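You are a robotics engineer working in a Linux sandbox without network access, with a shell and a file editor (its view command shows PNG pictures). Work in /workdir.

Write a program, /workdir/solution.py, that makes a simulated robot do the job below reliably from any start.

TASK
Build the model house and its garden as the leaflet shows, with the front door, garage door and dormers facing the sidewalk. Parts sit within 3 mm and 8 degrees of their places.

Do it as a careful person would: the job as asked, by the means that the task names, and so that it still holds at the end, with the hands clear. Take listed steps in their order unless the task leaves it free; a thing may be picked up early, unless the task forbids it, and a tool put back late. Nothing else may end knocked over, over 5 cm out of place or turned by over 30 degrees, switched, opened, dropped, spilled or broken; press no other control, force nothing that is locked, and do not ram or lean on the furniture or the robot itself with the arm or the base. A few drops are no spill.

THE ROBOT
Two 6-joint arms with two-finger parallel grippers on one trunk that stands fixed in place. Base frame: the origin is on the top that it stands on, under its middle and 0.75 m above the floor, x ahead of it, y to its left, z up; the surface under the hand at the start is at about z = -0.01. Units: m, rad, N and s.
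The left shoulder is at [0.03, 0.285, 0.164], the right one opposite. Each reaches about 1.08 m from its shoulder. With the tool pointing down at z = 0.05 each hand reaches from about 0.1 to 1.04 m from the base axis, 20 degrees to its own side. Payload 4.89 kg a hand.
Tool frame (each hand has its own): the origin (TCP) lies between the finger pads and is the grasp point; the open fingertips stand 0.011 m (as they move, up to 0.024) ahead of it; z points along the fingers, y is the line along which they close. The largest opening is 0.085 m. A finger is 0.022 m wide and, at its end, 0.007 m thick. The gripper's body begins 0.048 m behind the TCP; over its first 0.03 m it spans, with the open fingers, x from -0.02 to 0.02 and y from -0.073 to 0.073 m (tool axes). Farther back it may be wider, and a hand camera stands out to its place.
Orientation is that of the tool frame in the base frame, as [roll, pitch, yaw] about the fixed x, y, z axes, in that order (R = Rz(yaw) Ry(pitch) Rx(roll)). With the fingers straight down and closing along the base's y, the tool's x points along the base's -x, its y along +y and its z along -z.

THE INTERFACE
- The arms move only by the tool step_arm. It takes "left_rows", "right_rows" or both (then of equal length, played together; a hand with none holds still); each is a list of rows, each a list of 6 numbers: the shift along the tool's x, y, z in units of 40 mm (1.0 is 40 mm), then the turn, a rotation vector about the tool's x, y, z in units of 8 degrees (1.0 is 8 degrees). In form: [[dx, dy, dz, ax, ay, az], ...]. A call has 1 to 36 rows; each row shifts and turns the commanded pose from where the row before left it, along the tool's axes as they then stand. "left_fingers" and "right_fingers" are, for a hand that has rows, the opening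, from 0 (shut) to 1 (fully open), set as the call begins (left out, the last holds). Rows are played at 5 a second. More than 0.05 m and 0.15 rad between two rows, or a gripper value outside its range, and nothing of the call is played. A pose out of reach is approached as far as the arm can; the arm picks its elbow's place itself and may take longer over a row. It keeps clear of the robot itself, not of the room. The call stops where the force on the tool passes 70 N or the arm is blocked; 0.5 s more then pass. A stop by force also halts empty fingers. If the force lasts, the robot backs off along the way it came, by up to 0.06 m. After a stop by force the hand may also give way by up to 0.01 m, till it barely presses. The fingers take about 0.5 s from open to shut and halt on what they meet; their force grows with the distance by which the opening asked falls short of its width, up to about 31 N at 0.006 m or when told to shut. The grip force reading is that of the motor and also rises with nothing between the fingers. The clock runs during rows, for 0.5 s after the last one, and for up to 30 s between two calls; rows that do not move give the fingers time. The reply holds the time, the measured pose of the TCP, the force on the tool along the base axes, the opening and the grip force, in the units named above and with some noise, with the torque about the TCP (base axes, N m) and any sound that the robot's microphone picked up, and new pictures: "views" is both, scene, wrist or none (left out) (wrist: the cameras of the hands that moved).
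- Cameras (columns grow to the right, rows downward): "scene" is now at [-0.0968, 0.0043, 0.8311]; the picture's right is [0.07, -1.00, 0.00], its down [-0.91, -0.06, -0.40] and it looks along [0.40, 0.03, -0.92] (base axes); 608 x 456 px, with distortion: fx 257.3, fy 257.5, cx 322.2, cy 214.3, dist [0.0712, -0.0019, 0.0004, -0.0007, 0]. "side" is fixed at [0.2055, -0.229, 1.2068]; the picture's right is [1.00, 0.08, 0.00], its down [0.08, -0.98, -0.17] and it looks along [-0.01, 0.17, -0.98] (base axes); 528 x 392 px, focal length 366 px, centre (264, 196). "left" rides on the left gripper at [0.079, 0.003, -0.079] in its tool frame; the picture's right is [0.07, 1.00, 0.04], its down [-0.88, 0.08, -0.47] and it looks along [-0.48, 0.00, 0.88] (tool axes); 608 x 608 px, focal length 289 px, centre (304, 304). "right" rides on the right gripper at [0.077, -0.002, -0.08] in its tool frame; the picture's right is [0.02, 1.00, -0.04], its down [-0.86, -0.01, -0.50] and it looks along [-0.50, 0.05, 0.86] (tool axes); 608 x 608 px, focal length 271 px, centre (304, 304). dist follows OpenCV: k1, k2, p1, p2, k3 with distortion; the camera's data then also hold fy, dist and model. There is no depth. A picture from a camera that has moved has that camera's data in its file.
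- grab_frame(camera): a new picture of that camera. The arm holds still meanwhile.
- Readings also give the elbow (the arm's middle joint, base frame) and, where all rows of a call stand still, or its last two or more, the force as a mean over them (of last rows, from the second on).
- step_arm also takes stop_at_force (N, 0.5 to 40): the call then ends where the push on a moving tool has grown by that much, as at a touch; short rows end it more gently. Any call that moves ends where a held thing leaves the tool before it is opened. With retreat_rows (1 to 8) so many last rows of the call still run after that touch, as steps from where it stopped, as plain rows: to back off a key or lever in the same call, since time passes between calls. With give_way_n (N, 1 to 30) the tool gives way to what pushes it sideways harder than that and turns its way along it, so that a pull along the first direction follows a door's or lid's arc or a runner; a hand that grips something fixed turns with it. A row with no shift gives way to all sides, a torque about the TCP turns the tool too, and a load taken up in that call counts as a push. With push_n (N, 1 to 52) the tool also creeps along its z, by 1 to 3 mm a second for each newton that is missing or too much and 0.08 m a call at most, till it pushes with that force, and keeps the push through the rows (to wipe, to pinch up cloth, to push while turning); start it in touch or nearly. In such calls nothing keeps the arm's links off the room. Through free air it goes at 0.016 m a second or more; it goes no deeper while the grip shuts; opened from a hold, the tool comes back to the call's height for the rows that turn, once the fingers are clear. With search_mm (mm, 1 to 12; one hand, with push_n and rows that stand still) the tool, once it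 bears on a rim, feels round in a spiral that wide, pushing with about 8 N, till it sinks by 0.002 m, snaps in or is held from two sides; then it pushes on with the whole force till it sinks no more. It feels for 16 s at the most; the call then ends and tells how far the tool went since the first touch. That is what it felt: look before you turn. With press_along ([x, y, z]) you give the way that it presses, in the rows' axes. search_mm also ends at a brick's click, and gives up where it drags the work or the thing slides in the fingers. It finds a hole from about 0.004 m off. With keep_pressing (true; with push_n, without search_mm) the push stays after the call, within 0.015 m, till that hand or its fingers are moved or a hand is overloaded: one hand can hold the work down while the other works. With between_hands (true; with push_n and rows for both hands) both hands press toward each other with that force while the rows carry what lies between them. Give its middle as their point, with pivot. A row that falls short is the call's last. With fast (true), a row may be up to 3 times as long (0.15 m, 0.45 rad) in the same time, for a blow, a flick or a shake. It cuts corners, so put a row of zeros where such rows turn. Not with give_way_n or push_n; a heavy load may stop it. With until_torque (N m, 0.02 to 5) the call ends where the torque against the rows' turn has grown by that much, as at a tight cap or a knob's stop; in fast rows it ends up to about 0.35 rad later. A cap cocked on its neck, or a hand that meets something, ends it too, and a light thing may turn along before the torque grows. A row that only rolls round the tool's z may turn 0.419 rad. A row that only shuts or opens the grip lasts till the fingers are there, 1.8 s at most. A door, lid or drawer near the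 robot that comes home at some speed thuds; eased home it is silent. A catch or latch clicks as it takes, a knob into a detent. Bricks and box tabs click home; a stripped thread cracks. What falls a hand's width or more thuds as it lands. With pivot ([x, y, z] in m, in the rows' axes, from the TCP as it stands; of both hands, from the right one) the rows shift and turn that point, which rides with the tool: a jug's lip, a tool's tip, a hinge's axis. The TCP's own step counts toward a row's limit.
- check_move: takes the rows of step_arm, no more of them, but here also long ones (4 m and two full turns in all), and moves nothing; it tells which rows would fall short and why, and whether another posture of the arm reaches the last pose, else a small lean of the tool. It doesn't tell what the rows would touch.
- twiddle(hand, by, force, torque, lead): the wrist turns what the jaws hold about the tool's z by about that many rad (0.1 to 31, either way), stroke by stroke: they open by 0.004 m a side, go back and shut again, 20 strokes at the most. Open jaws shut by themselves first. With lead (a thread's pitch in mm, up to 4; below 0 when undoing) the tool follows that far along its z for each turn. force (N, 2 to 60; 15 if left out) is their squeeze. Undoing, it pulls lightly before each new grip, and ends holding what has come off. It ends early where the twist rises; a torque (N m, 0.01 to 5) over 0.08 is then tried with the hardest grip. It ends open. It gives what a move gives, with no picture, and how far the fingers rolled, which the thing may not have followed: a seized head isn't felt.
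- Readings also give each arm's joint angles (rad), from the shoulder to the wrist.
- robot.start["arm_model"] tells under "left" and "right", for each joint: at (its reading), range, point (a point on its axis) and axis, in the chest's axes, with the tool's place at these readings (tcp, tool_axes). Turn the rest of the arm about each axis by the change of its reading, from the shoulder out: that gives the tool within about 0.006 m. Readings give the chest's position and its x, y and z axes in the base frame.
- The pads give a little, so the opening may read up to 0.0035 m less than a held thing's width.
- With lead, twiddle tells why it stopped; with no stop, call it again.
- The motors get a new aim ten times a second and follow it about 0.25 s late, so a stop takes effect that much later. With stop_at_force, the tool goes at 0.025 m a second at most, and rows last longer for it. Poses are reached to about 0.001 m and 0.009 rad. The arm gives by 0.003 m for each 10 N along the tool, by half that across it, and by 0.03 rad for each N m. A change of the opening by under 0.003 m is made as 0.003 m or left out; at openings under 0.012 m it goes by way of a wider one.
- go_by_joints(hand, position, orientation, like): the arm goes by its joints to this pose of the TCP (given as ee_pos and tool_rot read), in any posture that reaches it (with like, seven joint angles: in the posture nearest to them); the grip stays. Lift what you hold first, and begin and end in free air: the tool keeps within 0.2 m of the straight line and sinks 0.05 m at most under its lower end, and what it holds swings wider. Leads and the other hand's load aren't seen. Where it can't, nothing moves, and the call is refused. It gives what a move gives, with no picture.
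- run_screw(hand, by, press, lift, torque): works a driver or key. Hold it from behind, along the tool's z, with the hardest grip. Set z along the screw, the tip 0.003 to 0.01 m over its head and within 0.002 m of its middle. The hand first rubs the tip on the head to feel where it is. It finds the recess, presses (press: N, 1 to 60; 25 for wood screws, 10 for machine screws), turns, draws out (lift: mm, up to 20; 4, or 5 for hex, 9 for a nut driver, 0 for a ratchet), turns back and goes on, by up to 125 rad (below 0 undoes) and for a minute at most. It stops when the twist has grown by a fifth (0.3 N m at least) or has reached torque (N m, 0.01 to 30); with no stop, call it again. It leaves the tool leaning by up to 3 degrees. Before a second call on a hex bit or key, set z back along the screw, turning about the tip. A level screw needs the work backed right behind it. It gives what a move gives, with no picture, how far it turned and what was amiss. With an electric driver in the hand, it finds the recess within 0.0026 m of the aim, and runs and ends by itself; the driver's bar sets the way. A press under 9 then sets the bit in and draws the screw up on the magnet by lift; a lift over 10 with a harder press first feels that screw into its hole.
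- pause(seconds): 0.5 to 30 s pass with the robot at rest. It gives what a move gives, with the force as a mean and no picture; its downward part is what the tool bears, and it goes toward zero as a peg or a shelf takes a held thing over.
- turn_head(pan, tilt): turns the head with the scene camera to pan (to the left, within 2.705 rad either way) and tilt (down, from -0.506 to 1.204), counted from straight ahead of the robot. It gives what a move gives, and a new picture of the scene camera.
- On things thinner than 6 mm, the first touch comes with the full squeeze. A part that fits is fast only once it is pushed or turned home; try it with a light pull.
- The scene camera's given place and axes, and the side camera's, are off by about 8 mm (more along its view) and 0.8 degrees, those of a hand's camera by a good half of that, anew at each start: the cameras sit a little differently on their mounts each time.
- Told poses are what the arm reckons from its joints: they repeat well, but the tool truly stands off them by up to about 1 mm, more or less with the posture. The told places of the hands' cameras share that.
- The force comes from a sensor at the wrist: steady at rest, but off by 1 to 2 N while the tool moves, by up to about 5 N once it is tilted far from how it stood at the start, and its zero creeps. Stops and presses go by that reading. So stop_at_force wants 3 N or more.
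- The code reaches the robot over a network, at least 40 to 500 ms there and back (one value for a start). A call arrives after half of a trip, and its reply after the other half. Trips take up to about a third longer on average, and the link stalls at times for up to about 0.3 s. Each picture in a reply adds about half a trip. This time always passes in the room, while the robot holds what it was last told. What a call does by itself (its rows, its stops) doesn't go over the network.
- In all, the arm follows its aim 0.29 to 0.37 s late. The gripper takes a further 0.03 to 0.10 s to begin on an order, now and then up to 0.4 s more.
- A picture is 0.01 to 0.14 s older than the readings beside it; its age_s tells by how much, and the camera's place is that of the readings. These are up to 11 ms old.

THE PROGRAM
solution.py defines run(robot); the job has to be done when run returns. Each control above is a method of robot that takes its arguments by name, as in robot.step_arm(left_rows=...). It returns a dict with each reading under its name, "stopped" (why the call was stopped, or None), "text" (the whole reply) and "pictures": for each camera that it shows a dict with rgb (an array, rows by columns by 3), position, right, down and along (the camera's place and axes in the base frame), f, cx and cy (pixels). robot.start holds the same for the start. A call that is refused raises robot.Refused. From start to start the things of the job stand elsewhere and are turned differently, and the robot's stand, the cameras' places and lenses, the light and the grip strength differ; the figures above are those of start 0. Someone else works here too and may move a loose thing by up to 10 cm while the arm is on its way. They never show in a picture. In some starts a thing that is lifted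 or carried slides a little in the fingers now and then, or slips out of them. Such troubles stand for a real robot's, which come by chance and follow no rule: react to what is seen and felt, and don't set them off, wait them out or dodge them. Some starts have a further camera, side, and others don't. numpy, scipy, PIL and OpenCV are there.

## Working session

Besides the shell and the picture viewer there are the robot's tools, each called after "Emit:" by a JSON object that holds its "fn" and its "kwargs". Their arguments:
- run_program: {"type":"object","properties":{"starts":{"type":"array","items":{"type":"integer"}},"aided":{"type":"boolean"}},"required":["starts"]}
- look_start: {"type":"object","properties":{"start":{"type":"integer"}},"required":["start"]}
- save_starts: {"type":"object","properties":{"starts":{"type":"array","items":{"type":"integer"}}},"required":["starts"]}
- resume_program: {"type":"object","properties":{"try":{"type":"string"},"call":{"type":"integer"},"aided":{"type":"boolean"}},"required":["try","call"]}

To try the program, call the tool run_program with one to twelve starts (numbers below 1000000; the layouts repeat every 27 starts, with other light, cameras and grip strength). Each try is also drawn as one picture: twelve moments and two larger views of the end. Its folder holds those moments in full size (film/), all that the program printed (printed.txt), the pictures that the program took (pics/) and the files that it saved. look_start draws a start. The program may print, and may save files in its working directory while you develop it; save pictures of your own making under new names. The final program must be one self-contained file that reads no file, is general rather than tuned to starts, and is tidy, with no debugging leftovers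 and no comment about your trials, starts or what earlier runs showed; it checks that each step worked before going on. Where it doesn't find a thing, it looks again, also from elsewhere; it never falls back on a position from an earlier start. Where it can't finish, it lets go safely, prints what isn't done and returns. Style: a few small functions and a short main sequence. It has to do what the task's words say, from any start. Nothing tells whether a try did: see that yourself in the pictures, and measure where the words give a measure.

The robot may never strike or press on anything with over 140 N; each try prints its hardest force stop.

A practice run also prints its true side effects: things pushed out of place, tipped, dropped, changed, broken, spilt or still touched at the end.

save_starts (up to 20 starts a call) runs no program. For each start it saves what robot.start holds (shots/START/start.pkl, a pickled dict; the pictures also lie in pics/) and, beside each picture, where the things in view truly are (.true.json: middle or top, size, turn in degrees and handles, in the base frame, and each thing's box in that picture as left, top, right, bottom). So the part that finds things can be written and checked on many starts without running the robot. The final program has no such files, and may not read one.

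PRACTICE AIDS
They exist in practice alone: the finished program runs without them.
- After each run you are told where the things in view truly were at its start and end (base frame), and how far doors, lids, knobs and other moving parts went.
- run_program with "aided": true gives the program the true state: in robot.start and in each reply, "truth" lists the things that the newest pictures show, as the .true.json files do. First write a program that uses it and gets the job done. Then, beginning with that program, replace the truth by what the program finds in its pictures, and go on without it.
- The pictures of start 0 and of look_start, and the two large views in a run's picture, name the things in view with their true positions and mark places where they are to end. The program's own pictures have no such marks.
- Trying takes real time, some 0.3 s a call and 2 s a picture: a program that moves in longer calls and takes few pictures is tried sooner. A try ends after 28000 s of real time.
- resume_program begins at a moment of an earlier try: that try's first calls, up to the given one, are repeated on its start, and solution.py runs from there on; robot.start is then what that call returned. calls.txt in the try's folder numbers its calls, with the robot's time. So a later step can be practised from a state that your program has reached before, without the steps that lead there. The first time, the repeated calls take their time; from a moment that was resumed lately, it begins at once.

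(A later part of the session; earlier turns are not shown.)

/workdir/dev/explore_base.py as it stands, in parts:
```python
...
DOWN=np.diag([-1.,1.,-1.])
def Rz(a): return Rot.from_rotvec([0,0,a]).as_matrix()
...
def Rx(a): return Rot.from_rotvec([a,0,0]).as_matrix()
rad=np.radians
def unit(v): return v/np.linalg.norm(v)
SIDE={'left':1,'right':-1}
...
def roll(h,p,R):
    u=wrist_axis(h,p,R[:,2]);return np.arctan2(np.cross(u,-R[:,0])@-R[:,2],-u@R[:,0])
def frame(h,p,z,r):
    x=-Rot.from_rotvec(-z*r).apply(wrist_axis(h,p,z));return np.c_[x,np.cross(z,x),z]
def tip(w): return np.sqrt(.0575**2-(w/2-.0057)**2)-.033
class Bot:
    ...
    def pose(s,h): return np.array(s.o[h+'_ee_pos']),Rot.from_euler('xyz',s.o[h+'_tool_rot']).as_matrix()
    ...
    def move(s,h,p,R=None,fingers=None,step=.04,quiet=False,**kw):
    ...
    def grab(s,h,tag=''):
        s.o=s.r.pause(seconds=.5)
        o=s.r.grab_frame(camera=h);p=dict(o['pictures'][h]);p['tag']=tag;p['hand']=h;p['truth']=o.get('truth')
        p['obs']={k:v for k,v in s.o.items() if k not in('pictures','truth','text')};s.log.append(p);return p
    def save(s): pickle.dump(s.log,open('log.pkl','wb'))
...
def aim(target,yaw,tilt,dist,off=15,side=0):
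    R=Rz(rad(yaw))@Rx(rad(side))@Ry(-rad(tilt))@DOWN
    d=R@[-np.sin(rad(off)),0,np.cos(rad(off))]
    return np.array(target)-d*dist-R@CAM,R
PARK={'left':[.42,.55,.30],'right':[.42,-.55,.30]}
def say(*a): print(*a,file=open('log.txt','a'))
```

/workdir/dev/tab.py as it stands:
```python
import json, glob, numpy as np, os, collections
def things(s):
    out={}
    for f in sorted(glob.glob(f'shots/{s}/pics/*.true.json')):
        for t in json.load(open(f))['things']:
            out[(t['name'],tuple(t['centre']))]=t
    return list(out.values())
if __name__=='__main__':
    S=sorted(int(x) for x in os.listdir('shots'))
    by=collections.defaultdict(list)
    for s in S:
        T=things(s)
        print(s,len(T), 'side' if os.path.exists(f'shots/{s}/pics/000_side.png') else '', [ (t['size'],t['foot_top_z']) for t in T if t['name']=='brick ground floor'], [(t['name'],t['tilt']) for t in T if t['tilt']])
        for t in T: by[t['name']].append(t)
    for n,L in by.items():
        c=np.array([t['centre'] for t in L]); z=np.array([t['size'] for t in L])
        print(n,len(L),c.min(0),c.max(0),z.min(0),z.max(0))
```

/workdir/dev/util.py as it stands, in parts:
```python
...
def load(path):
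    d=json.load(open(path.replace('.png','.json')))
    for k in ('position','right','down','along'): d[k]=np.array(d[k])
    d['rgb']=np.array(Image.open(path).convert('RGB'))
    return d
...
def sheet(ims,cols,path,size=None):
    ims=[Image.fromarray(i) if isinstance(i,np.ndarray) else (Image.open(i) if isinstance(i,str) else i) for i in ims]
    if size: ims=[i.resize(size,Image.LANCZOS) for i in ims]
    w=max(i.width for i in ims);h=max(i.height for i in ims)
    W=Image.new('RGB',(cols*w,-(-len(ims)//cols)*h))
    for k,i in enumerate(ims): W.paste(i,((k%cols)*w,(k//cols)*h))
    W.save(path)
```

View /workdir/view/a.png

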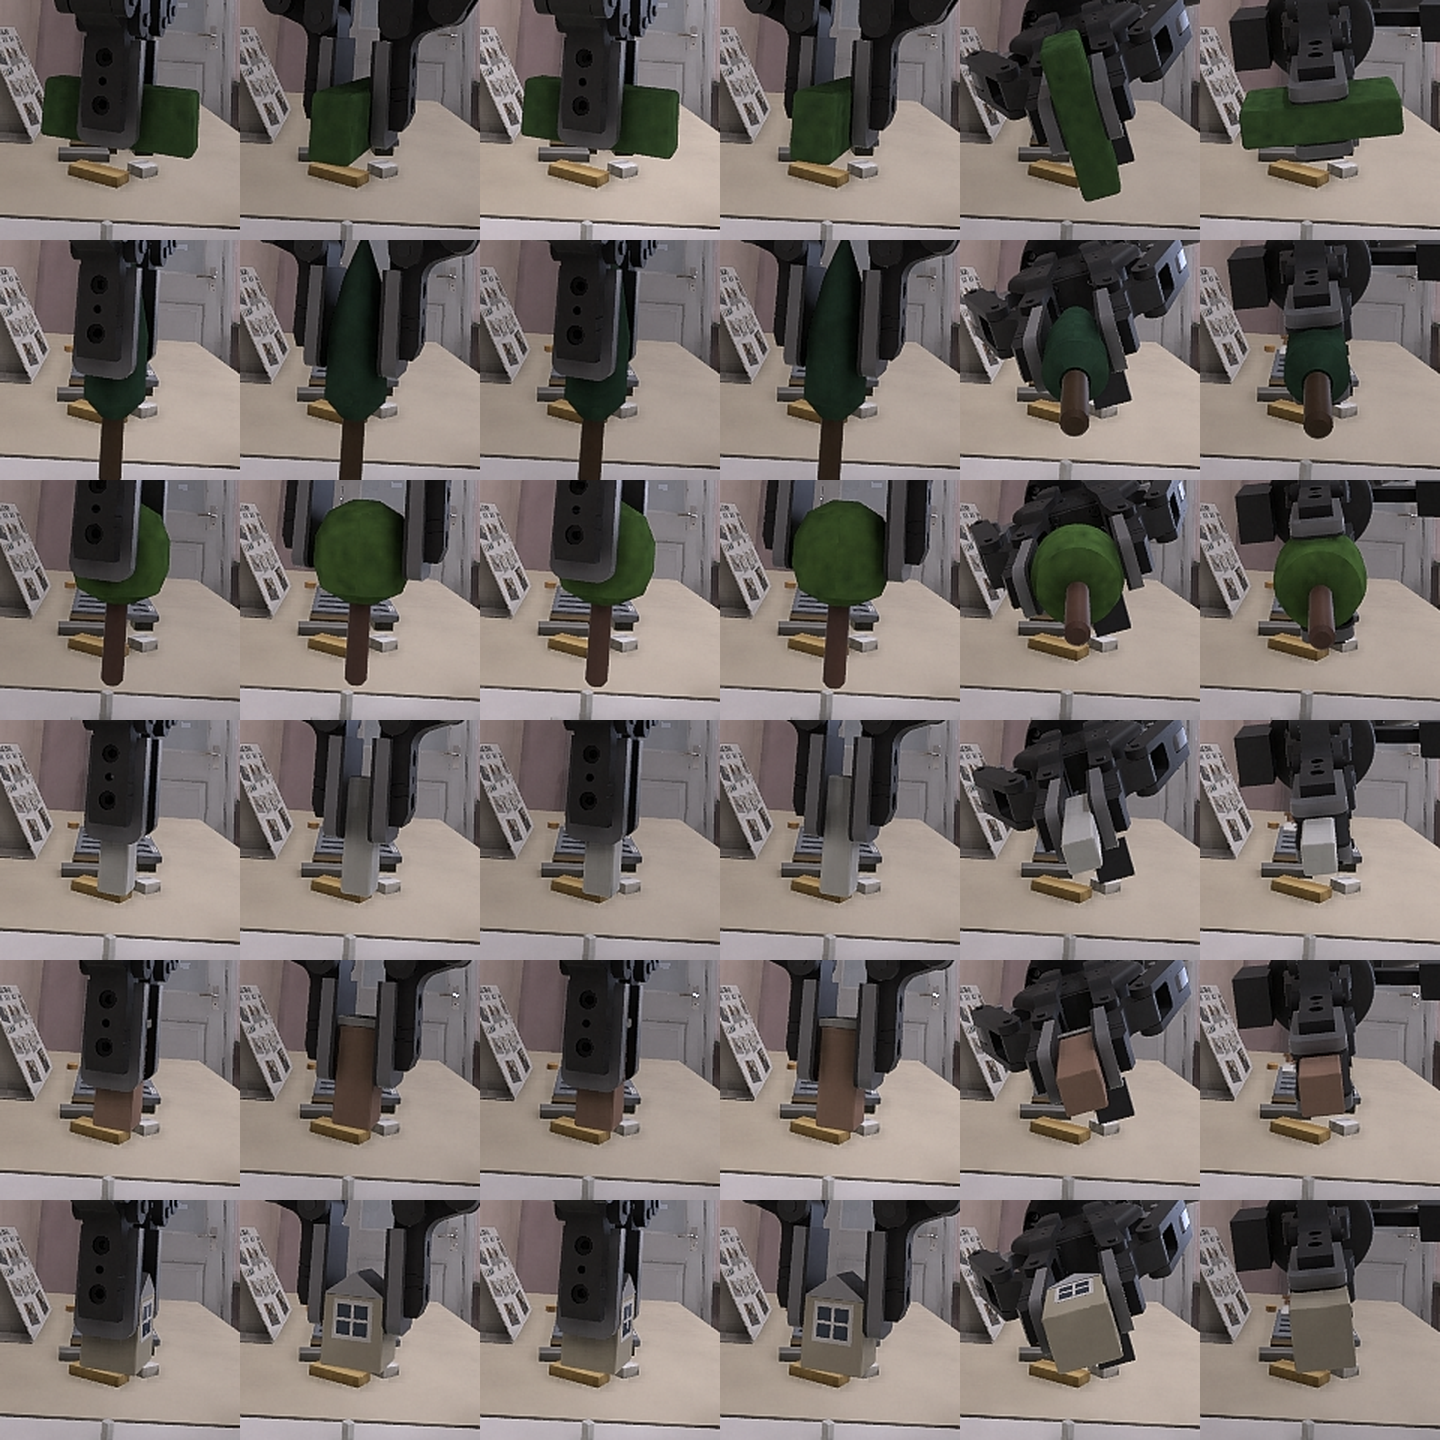

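View /workdir/view/b.png

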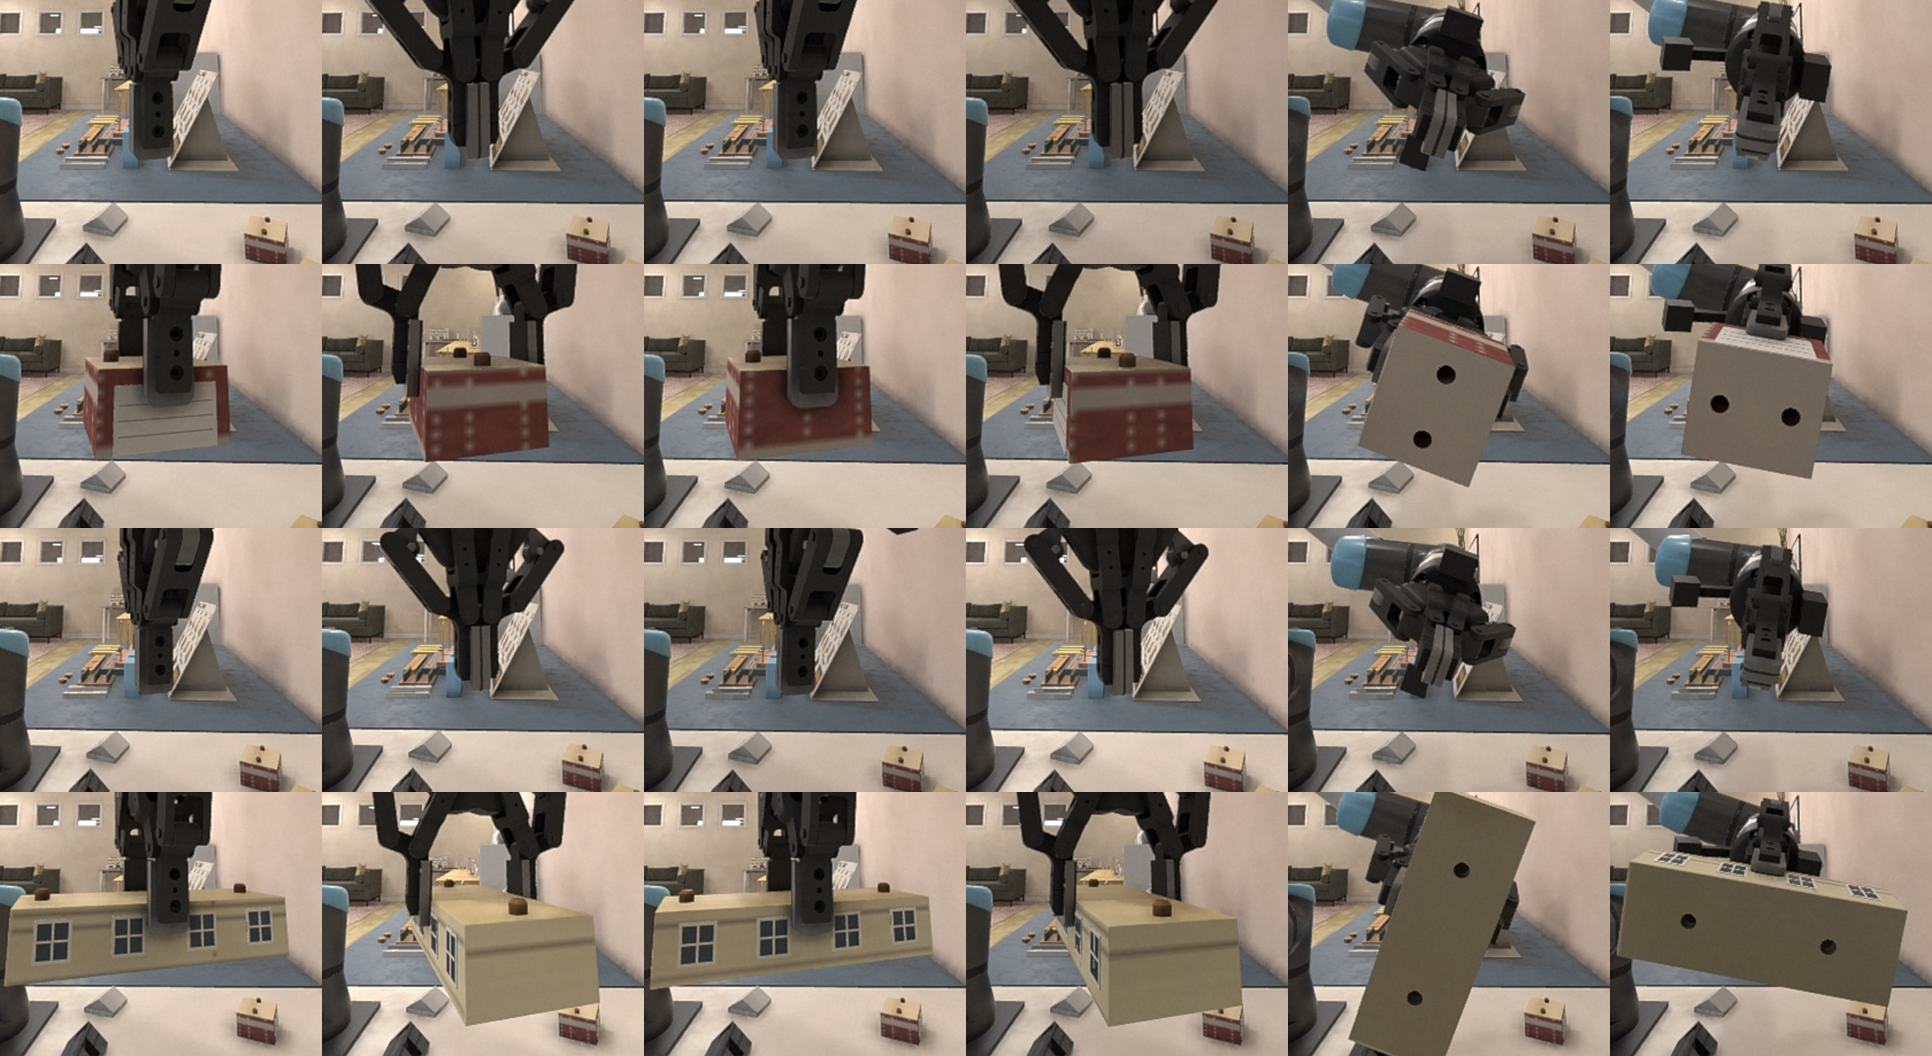

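```bash
cd /workdir/dev && for n in "garage roof" "main roof" "porch roof" "porch deck"; do grep -A6 "===== $n" ../runs/005_start0/log.txt | sed 's/\] \[[-0-9. ]*\] None roll/]/' | cut -c1-150 | head -$([ "${n:0:5}" = porch ] && echo 3 || echo 7); done; python3 -c "
from util import *
L=pickle.load(open('../runs/005_start0/log.pkl','rb'))
ims=[]
for p in L:
    n,k=p['tag'].split(':')
    if n in('garage roof','main roof') and k in('hover','open','held') or n in ('porch roof','porch deck'):
        ims.append(p['rgb'][::-1,::-1][130:480,130:480])
sheet(ims,4,'../view/a.png',(480,480))
q=np.array([p['obs'][h+'_joint angles'] for p in L for h in ('left','right')])
for j in (0,1,3,4,5,6):
    d=np.linspace(.0015,.008,40000);x=np.unique(q[:,j]);s=abs(np.exp(2j*np.pi*x[None]/d[:,None]).mean(1));print(j,d[s.argmax()],s.max(),len(x))
"
```

```text
===== garage roof
left t 475.0 to [0.253 0.517 0.22 ] err [ 0.4 -0.5 -0.8] 0.134 0.134 [0.4, -0.6, 0.2] 0.0852 0.1 {}
left t 478.9 to [0.253 0.517 0.12 ] err [-0.2  0.2 -0.1] 0.146 0.145 [-0.1, -0.5, 0.1] 0.0852 0.0 {}
left t 482.5 to [0.253 0.517 0.12 ] err [-0.2  0.2 -0.2] 0.131 0.131 [0.0, -0.3, 0.4] 0.0812 0.1 {}
left t 483.9 to [0.253  0.517  0.0119] err [-0.1  0.4 98.3] 0.131 0.131 [0.0, -0.1, 0.7] 0.0812 0.0 {'left hand out of reach, approached as far as the
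left t 488.2 to [0.253  0.517  0.0119] err [ 0.   0.7 97.8] 0.131 0.131 [-0.1, -0.3, 0.5] 0.0 23.8 {'left hand out of reach, approached as far as the 
left t 490.1 to [0.253 0.517 0.22 ] err [ 0.  -0.6  0. ] 0.140 0.14 [0.3, 0.1, -0.1] 0.0 23.0 {}
===== main roof
left t 891.4 to [0.247 0.305 0.22 ] err [ 0.9  0.2 -0.6] -1.675 -1.674 [0.3, -0.3, 0.6] 0.0852 0.0 {}
left t 895.3 to [0.247 0.305 0.12 ] err [-0.3 -0.1  0.6] -1.674 -1.674 [0.0, -0.4, 0.5] 0.0852 0.0 {}
left t 899.5 to [0.247 0.305 0.12 ] err [-0.3 -0.1  0.5] -1.682 -1.682 [0.1, -0.3, 0.5] 0.082 0.1 {}
left t 901.9 to [0.247  0.305  0.0116] err [ 0.4  0.3 46.6] -1.675 -1.674 [-0.1, -0.4, 0.7] 0.082 0.1 {'left hand out of reach, approached as far as t
left t 906.0 to [0.247  0.305  0.0116] err [ 0.3  0.3 46.5] -1.675 -1.674 [-0.2, -0.6, 0.7] 0.0 23.9 {'left hand out of reach, approached as far as th
left t 908.2 to [0.247 0.305 0.22 ] err [-0.5 -0.5 -0.5] -1.671 -1.67 [0.3, -0.7, 0.1] 0.0 25.2 {}
===== porch roof
right t 451.6 to [ 0.257 -0.441  0.22 ] err [8.4 3.3 0.1] 0.713 -0.714 [0.4, -0.1, -0.4] 0.0852 0.1 {'right hand out of reach, approached as far as th
right t 455.1 to [ 0.257 -0.441  0.12 ] err [ 7.6  3.  94.7] 0.716 -0.716 [0.1, 0.4, -0.1] 0.0852 0.1 {'right hand out of reach, approached as far as 
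===== porch deck
right t 462.3 to [ 0.221 -0.288  0.22 ] err [-1.4 -0.5  1.8] 1.274 -1.272 [-0.2, -0.4, -0.3] 0.0852 0.0 {}
right t 466.2 to [ 0.221 -0.288  0.12 ] err [-0.1  0.7 31.1] 1.269 -1.269 [0.1, -0.1, -0.4] 0.0852 0.1 {'right hand out of reach, approached as far as
0 0.002341771044276107 0.5351604763297394 65
1 0.0023422585564639117 0.5098319650123176 74
3 0.002341446036150904 0.5269712102242705 73
4 0.0017452186304657616 0.5520658503603852 82
5 0.0017431060776519414 0.5350791177285829 27
6 0.0017453811345283631 0.5492623355370292 97
```

View /workdir/view/a.png

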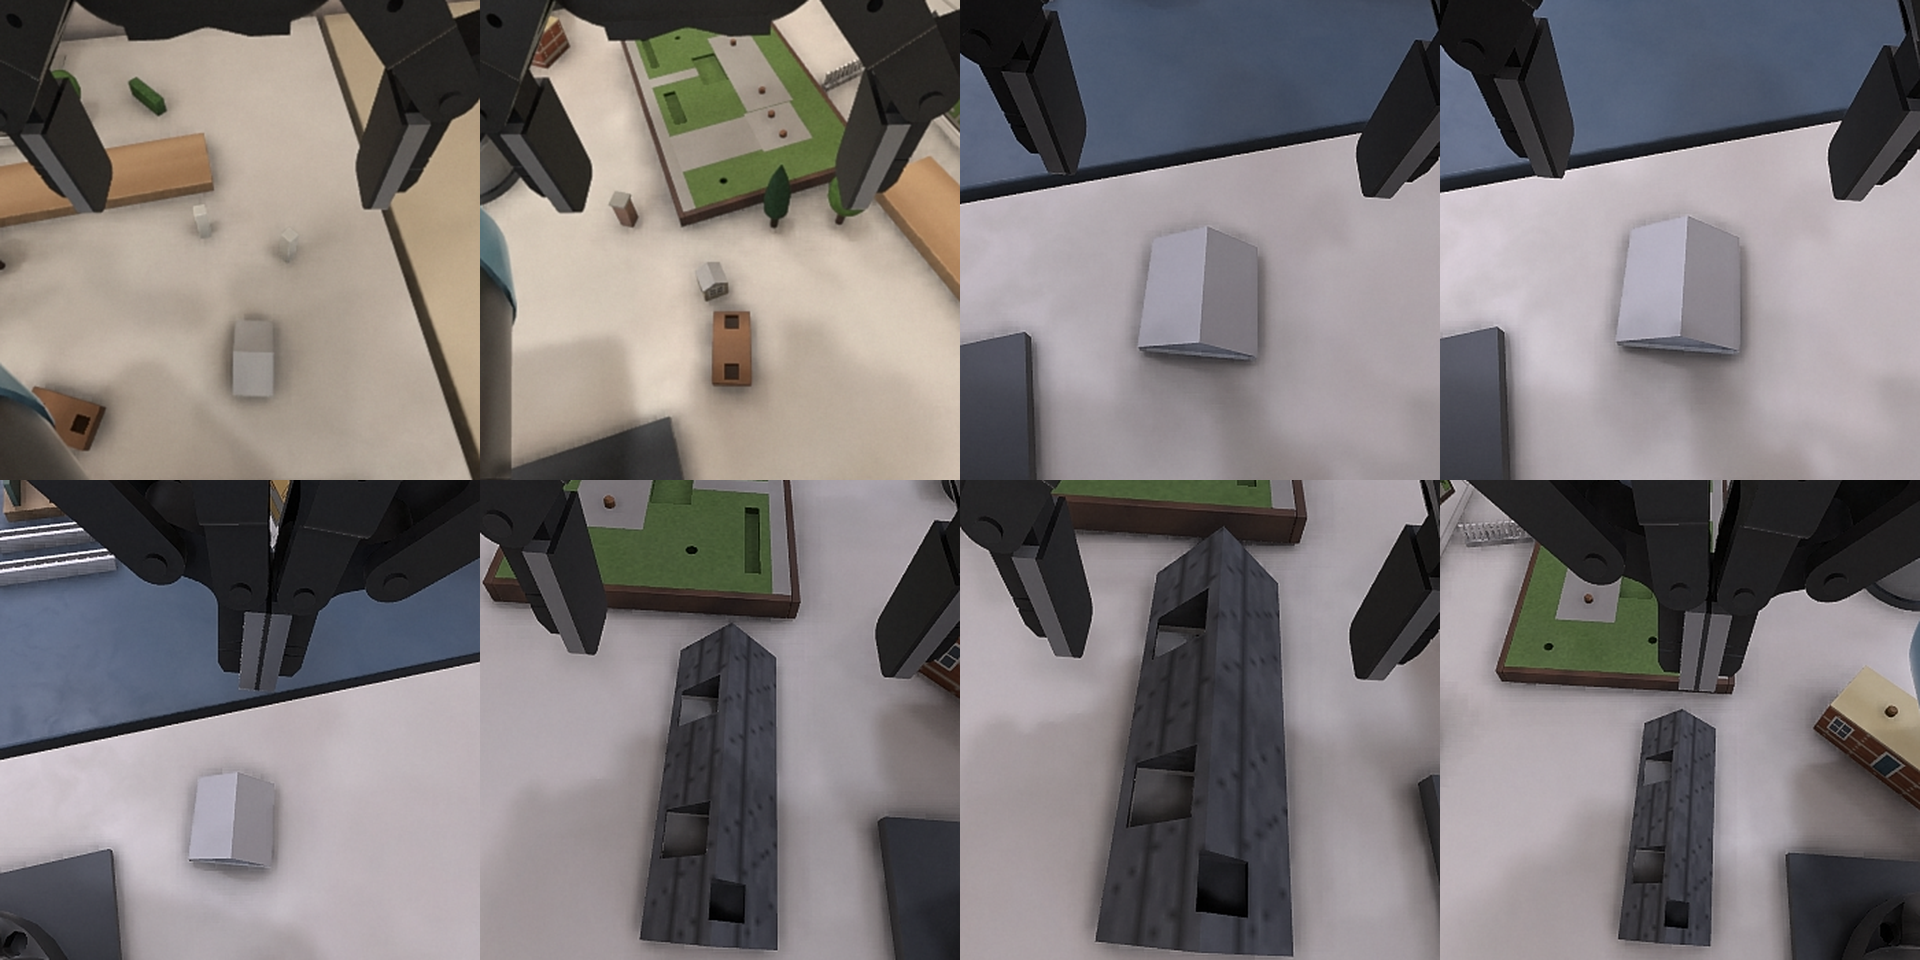

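```bash
cd /workdir
grep -o "'left hand out of reach.*" runs/005_start0/log.txt | cut -c1-330 | sed -n '1p;5p'; python3 -c "
import sys;sys.path.insert(0,'dev')
from tab import *
for s in (0,27,54): print(s,[(t['centre'][:2],t['yaw']) for t in things(s)][:4])
for s in range(27):
    T=things(s)
    r=lambda t:min(np.hypot(t['centre'][0]-.06,t['centre'][1]-y) for y in(.42,-.42))
    print(s,[(t['name'].replace('model ','').replace('porch ','p'),round(float(r(t)),2)) for t in T if r(t)<.21], [(t['name'],t['centre'][:2]) for t in T if np.hypot(*t['centre'][:2])<.17])
for s in (2,16,25): print(s,[(t['name'],t['centre'][:2]) for t in things(s) if 'roof' in t['name'] or 'deck' in t['name'] or 'ground' in t['name'] or 'fence' in t['name']])
"
```

```text
'left hand out of reach, approached as far as the arm can': "row 1 (row 1: the arm would meet the robot's body; short by 0.003 m and 0.0 rad)"}
'left hand out of reach, approached as far as the arm can': "row 1 (row 1: the arm would meet the robot's body; short by 0.023 m and 0.0 rad)"}
0 [([0.048, 0.241], 140.0), ([0.522, 0.295], 49.0), ([0.247, 0.305], 90.0), ([0.465, -0.126], -26.0)]
27 [([0.048, 0.241], 140.0), ([0.521, 0.295], 49.0), ([0.247, 0.306], 90.0), ([0.465, -0.126], -26.0)]
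54 [([0.048, 0.241], 140.0), ([0.522, 0.295], 49.0), ([0.247, 0.305], 90.0), ([0.465, -0.126], -26.0)]
0 [('brick ground floor', 0.18), ('pdeck', 0.21), ('proof', 0.2)] []
1 [('brick ground floor', 0.19), ('garage roof', 0.2), ('hedge', 0.18)] []
2 [('hedge', 0.14)] []
3 [('dormer', 0.21), ('round tree', 0.13), ('round tree', 0.13)] [('porch deck', [0.094, -0.106])]
4 [('brick ground floor', 0.21), ('main roof', 0.15), ('proof', 0.17)] []
5 [('main roof', 0.18), ('dormer', 0.19), ('cypress', 0.19)] []
6 [('brick ground floor', 0.18)] []
7 [('proof', 0.18), ('round tree', 0.2), ('round tree', 0.16), ('hedge', 0.13)] []
8 [('brick ground floor', 0.16)] []
9 [('brick garage', 0.17), ('proof', 0.16), ('hedge', 0.14)] []
10 [('dormer', 0.2), ('pdeck', 0.17), ('round tree', 0.21)] []
11 [('garage roof', 0.14), ('pdeck', 0.17)] [('chimney', [0.074, -0.144])]
12 [('garage roof', 0.16)] [('round model tree', [0.164, 0.023])]
13 [('hedge', 0.15)] []
14 [('garage roof', 0.2)] []
15 [('main roof', 0.21), ('pdeck', 0.17), ('cypress', 0.19)] [('model hedge', [0.095, -0.061])]
16 [('dormer', 0.12), ('round tree', 0.17)] [('model hedge', [0.143, 0.064])]
17 [('brick ground floor', 0.19), ('proof', 0.18), ('pcolumn', 0.16), ('round tree', 0.2)] [('model cypress', [0.156, -0.057])]
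18 [('hedge', 0.16)] [('upper floor', [0.0, 0.161]), ('model cypress', [0.071, -0.139])]
19 [('dormer', 0.12), ('pdeck', 0.15)] []
20 [('main roof', 0.19), ('proof', 0.14)] []
21 [] [('main roof', [0.099, 0.101])]
22 [('main roof', 0.14), ('brick garage', 0.19), ('pdeck', 0.12)] []
23 [('pdeck', 0.13)] []
24 [('garage roof', 0.17), ('proof', 0.16)] []
25 [('main roof', 0.17)] []
26 [('brick ground floor', 0.18), ('pcolumn', 0.18), ('pcolumn', 0.18), ('round tree', 0.18)] []
2 [('brick ground floor', [0.291, 0.33]), ('main roof', [0.546, 0.45]), ('garage roof', [0.325, -0.367]), ('porch deck', [0.654, -0.219]), ('porch roof', [0.455, 0.35])]
16 [('brick ground floor', [0.277, 0.205]), ('main roof', [0.257, 0.332]), ('garage roof', [0.566, 0.213]), ('porch deck', [0.391, -0.557]), ('porch roof', [0.525, -0.441]), ('picket fence', [0.648, -0.435])]
25 [('brick ground floor', [0.534, 0.312]), ('main roof', [0.155, 0.277]), ('garage roof', [0.458, 0.447]), ('porch deck', [0.398, -0.459]), ('porch roof', [0.406, -0.565])]
```

```bash
cd /workdir && cat dev/explore_base.py > solution.py; cat >> solution.py <<'EOF'
def limits(b,robot):
    rng=np.random.default_rng(0);data=[]
    b.move('left',[.4,.25,.3],DOWN)
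    for heading in (-20,-60,-100,-140):
        a=rad(heading);p=np.array([.06+.38*np.cos(a),-.42+.38*np.sin(a),.35])
        b.move('right',p,frame('right',p,np.array([0,0,-1.]),0))
        if heading==-60: continue
        for i in range(150):
            kind=rng.choice(['own','post','other'],p=[.45,.25,.3])
            c=dict(own=[.06,.42],post=[0,0],other=[.06,-.42])[kind]
            a=rng.uniform(*dict(own=(-1.8,1.2),post=(-1.6,1.6),other=(-.2,1.9))[kind]);e=np.array([np.cos(a),np.sin(a),0])
            z=np.array([0,0,-1.])
            if rng.random()<.6: z=Rz(rng.uniform(-4,4))@Rx(rng.uniform(0,.8))@z
            r=rng.uniform(-3,3)
            if kind=='own': A=np.r_[c,rng.uniform(.01,.25)*(rng.random()<.5)+.01]+e*.42;B=A-e*.27
            elif rng.random()<.5: A=np.r_[c,rng.uniform(.01,.25)]+e*(.22 if kind=='post' else .36);B=A-e*(.2 if kind=='post' else .27)
            else: B=np.r_[c,rng.uniform(.01,.1)]+e*rng.uniform(.08,.2);A=B+[.27,0.1*(kind=='other'),0]
            h='left';p0,R0=b.pose(h);r0=roll(h,p0,R0)
            P=[(p0+(A-p0)*t,frame(h,p0+(A-p0)*t,unit(R0[:,2]*(1-t)+z*t),r0+(r-r0)*t)) for t in np.linspace(0,1,5)]
            P+=[(A+(B-A)*t,frame(h,A+(B-A)*t,z,r)) for t in np.linspace(0,1,33)[1:]]
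            out=np.array([[*(a[1].T@(b_[0]-a[0])),*Rot.from_matrix(a[1].T@b_[1]).as_rotvec()] for a,b_ in zip(P,P[1:])])
            t0=time.time()
            try: o=robot.check_move(left_rows=(out/([.04]*3+[rad(8)]*3)).tolist())
            except robot.Refused as ex: say(ex);continue
            data.append((kind,P,o['text'],b.o['right_joint angles'],time.time()-t0))
    pickle.dump(data,open('limits.pkl','wb'))
    b.grab('scene');b.grab('right');b.save()
def run(robot):
    b=Bot(robot);say('real',time.time())
    truth=robot.start['truth']
    for h in SIDE:
        p,R=b.pose(h);b.move(h,[p[0],p[1],.33]);b.move(h,PARK[h],DOWN)
    if robot.start['left_ee_pos'][0]>.66:
        limits(b,robot);say('real',time.time());return
    c=np.array([.33,.02,0])
    for h in SIDE:
        for yaw,tilt,side,dist in [(0,0,0,.3),(80,20,0,.27),(0,0,25,.3),(-90,20,0,.27),(-180,0,0,.25)]:
            b.move(h,*aim(c,yaw*SIDE[h],tilt,dist,12,side));b.grab(h,'plate:'+h)
        b.move(h,[.4,.3*SIDE[h],.33],DOWN)
    for t in truth:
        if t['name'] not in ('brick ground floor','garage roof','porch deck','porch roof','picket fence','main roof'): continue
        say('=====',t['name'])
        c=np.array(t['centre']);h='left' if c[1]>0 and t['name']!='main roof' else 'right';g='right' if h=='left' else 'left';s=SIDE[h]
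        w=t['size'][1];yaw=(t['yaw']+90)%180-90
        if t['name']=='picket fence': w=.004
        if t['name']=='main roof': b.move('left',[.4,.6,.35],DOWN)
        R=Rz(rad(yaw))@DOWN
        z0,z1=t['foot_top_z'];zt=max(z0+.002,z1-(.04 if 'roof' in t['name'] else .018))
        z=zt+tip(w)
        b.move(h,[c[0],c[1],.22],R,fingers=.085)
        b.move(h,[c[0],c[1],.12],R);b.grab(h,t['name']+':hover')
        ok=b.move(h,[c[0],c[1],z],R,step=.015,fingers=w+.02);b.grab(h,t['name']+':open')
        if not ok:
            b.move(h,[c[0],c[1],.22],R);b.move(h,[.4,.3*s,.33],DOWN);continue
        b.move(h,[c[0],c[1],z],R,fingers=0)
        b.move(h,[c[0],c[1],.22],R);b.grab(h,t['name']+':held')
        S=np.array([.36,.06*s,.26]);mid=S+[0,0,c[2]-z]
        b.move(h,S,DOWN)
        d=.19 if t['size'][0]>.1 else .16
        b.move(g,*aim(mid,90*s,70,d+.05,10))
        b.move(g,*aim(mid,90*s,70,d,10))
        for a in (-10,170,70):
            b.move(h,S,Rz(rad(-a*s))@DOWN);b.grab(g,t['name']+':side')
        T=Rx(rad(-75*s))
        b.move(h,mid-T@[0,0,c[2]-z],T@Rz(rad(10*s))@DOWN);b.grab(g,t['name']+':under')
        b.move(h,S,DOWN)
        b.move(g,[.4,.6,.35] if t['name']=='main roof' else [.4,-.3*s,.33],DOWN)
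        b.move(h,[c[0],c[1],.22],R)
        b.move(h,[c[0],c[1],z+.006],R,step=.02)
        b.move(h,[c[0],c[1],z-.003],R,stop_at_force=4,step=.002)
        b.move(h,b.pose(h)[0],R,fingers=w+.02)
        b.move(h,[c[0],c[1],.22],R,step=.02)
        b.move(h,[.4,.3*s,.33],DOWN)
    b.save();say('real',time.time())
EOF
```

```text
(no output)
```

Emit:
{"fn": "run_program", "kwargs": {"starts": [16,2], "aided": true}}

```text
start 16: the program ran to its end; ended at 438 s after 216 calls; force stops 0; side effects: none; picture: runs/006_start16/film.png
truly, at the start (base frame, m): brick ground floor middle [0.277, 0.205, 0.017], turned 174.0 degrees; upper floor middle [0.458, 0.226, 0.013], turned -88.0 degrees; main roof middle [0.257, 0.332, 0.012], turned 9.0 degrees; dormer middle [0.291, -0.278, 0.009], turned -99.0 degrees; dormer middle [0.18, -0.388, 0.009], turned 79.0 degrees; brick garage middle [0.336, 0.47, 0.014], turned -169.0 degrees; garage roof middle [0.566, 0.213, 0.006], turned 14.0 degrees; porch deck middle [0.391, -0.557, -0.001], turned 140.0 degrees; porch roof middle [0.525, -0.441, 0.003], turned -98.0 degrees; porch column middle [0.271, -0.316, 0.014], turned -3.0 degrees; porch column middle [0.349, -0.279, 0.014], turned 137.0 degrees; round model tree middle [0.189, -0.315, 0.027], turned -55.0 degrees; round model tree middle [0.324, -0.393, 0.027], turned -50.0 degrees; model cypress middle [0.371, -0.327, 0.039], turned 100.0 degrees; model hedge middle [0.143, 0.064, 0.003], turned -155.0 degrees; picket fence middle [0.648, -0.435, 0.005], turned 91.0 degrees
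truly, at the end (base frame, m): brick ground floor middle [0.362, 0.042, 0.041], turned -180.0 degrees; upper floor middle [0.458, 0.226, 0.013], turned -88.0 degrees; main roof middle [0.257, 0.332, 0.012], turned 9.0 degrees; dormer middle [0.291, -0.278, 0.009], turned -99.0 degrees; dormer middle [0.18, -0.388, 0.009], turned 79.0 degrees; chimney middle [0.103, -0.305, 0.012], turned -146.0 degrees; brick garage middle [0.336, 0.47, 0.014], turned -169.0 degrees; garage roof middle [0.566, 0.213, 0.006], turned 14.0 degrees; porch deck middle [0.391, -0.557, -0.001], turned 140.0 degrees; porch roof middle [0.525, -0.442, 0.003], turned -98.0 degrees; porch column middle [0.271, -0.316, 0.014], turned -3.0 degrees; porch column middle [0.349, -0.279, 0.014], turned 137.0 degrees; round model tree middle [0.189, -0.315, 0.027], turned -55.0 degrees; round model tree middle [0.324, -0.393, 0.027], turned -50.0 degrees; model cypress middle [0.371, -0.327, 0.039], turned 100.0 degrees; model hedge middle [0.143, 0.064, 0.003], turned -155.0 degrees

start 2: the program ran to its end; ended at 136 s after 463 calls; force stops 0; side effects: none; picture: runs/006_start2/film.png
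truly, at the start (base frame, m): brick ground floor middle [0.291, 0.33, 0.016], turned -77.0 degrees; upper floor middle [0.123, 0.19, 0.012], turned 154.0 degrees; main roof middle [0.546, 0.45, 0.011], turned -175.0 degrees; dormer middle [0.325, -0.282, 0.009], turned 67.0 degrees; dormer middle [0.334, -0.173, 0.009], turned 58.0 degrees; chimney middle [0.401, -0.38, 0.012], turned -144.0 degrees; brick garage middle [0.411, 0.419, 0.013], turned -95.0 degrees; garage roof middle [0.325, -0.367, 0.007], turned 29.0 degrees; porch deck middle [0.654, -0.219, 0.0], turned 28.0 degrees; porch roof middle [0.455, 0.35, 0.004], turned 179.0 degrees; porch column middle [0.311, -0.205, 0.013], turned -39.0 degrees; porch column middle [0.579, -0.26, 0.013], turned 23.0 degrees; round model tree middle [0.422, -0.321, 0.024], turned -173.0 degrees; round model tree middle [0.641, -0.284, 0.024], turned 45.0 degrees; model cypress middle [0.47, 0.004, 0.034], turned -72.0 degrees; model hedge middle [0.154, -0.316, 0.004], turned 141.0 degrees
truly, at the end (base frame, m): brick ground floor middle [0.291, 0.33, 0.016], turned -77.0 degrees; upper floor middle [0.123, 0.19, 0.012], turned 154.0 degrees; main roof middle [0.546, 0.45, 0.011], turned -175.0 degrees; dormer middle [0.325, -0.282, 0.009], turned 67.0 degrees; dormer middle [0.334, -0.173, 0.009], turned 58.0 degrees; chimney middle [0.401, -0.38, 0.012], turned -144.0 degrees; brick garage middle [0.411, 0.419, 0.013], turned -95.0 degrees; garage roof middle [0.325, -0.367, 0.007], turned 29.0 degrees; porch deck middle [0.654, -0.219, 0.0], turned 28.0 degrees; porch roof middle [0.455, 0.35, 0.004], turned 179.0 degrees; porch column middle [0.311, -0.205, 0.013], turned -39.0 degrees; porch column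 middle [0.579, -0.26, 0.013], turned 23.0 degrees; round model tree middle [0.422, -0.321, 0.024], turned -173.0 degrees; round model tree middle [0.641, -0.284, 0.024], turned 45.0 degrees; model cypress middle [0.47, 0.004, 0.034], turned -72.0 degrees; model hedge middle [0.154, -0.316, 0.004], turned 141.0 degrees
```

```bash
cd /workdir/dev; grep real ../runs/006_*/log.txt; grep -A16 "===== brick" ../runs/006_start16/log.txt | grep ^left | sed 's/\] \[[-0-9. ]*\] \(None\)\? *roll/]/' | cut -c1-330 | tail -9; python3 -c "
from util import *
L=pickle.load(open('../runs/006_start16/log.pkl','rb'))
ims=[]
for p in L:
    n,k=p['tag'].split(':')
    if k=='held': print(n,p['obs'][p['hand']+'_width'],p['obs'][p['hand']+'_force'])
    if k in('side','under'): ims.append(p['rgb'][::-1,::-1][300:530,164:444] if n in('main roof','brick ground floor') else p['rgb'][::-1,::-1][345:485,219:389])
    if k in('open',): ims.append(p['rgb'][::-1,::-1][140:400,146:462])
sheet(ims,5,'../view/a.png',(330,270))
"
```

```text
../runs/006_start16/log.txt:real 1799067818.8700418
../runs/006_start16/log.txt:real 1799068222.8825054
../runs/006_start2/log.txt:real 1799067818.5857713
../runs/006_start2/log.txt:real 1799067973.0026474
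left t 80.0 to [0.277 0.205 0.22 ] err [ 0.4 -0.6 -1.3] 0.228 0.229 [0.1, 0.2, -1.9] 0.0583 34.6 {}
left t 83.0 to [0.36 0.06 0.26] err [-0.4 -0.3  0.3] 0.584 0.583 [0.0, 0.3, -1.9] 0.0583 34.7 {}
left t 90.9 to [0.36 0.06 0.26] err [ 0.  -0.2 -0.2] 0.761 0.761 [0.0, 0.1, -1.9] 0.0583 34.8 {}
left t 98.3 to [0.36 0.06 0.26] err [-0.2 -0.3  0.4] -2.376 -2.375 [-0.1, 0.3, -1.9] 0.0583 35.2 {}
left t 103.4 to [0.36 0.06 0.26] err [ 0.5 -0.1 -0.1] -0.641 -0.641 [-0.2, -0.1, -1.7] 0.0583 35.1 {}
left t 110.1 to [0.36   0.0857 0.2403] err [-0.3  0.3 -0.2] -0.253 -0.257 [-1.4, -2.2, -2.0] 0.0583 34.9 {}
left t 113.0 to [0.36 0.06 0.26] err [ -0.3  17.  -12.5] [-0.8754 -0.0342 -0.0634] stopped in row 6 (left hand): the held thing left the tool; the commanded pose is now the measured one roll 0.053 0.052 [-0.9, -1.8, -0.3] 0.0 25.6 {'heard': 'thud', 'stopped in row 6 (left hand)': 'the held thing left the tool; the commanded pose
left t 122.3 to [0.277 0.205 0.22 ] err [0.7 0.1 0.8] 0.217 0.218 [0.2, -0.1, 0.1] 0.0 25.2 {}
left t 124.9 to [0.277  0.205  0.0496] err [-0.8 -0.1 -0.7] 0.231 0.23 [0.4, 0.3, 0.0] 0.0 25.1 {}
brick ground floor 0.0583 [0.2, -0.1, -2.2]
garage roof 0.0629 [0.3, -0.1, -0.5]
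porch deck 0.0325 [0.2, 0.2, 0.0]
porch roof 0.0325 [0.0, 0.2, 0.2]
picket fence 0.0032 [0.1, 0.2, 0.3]
```

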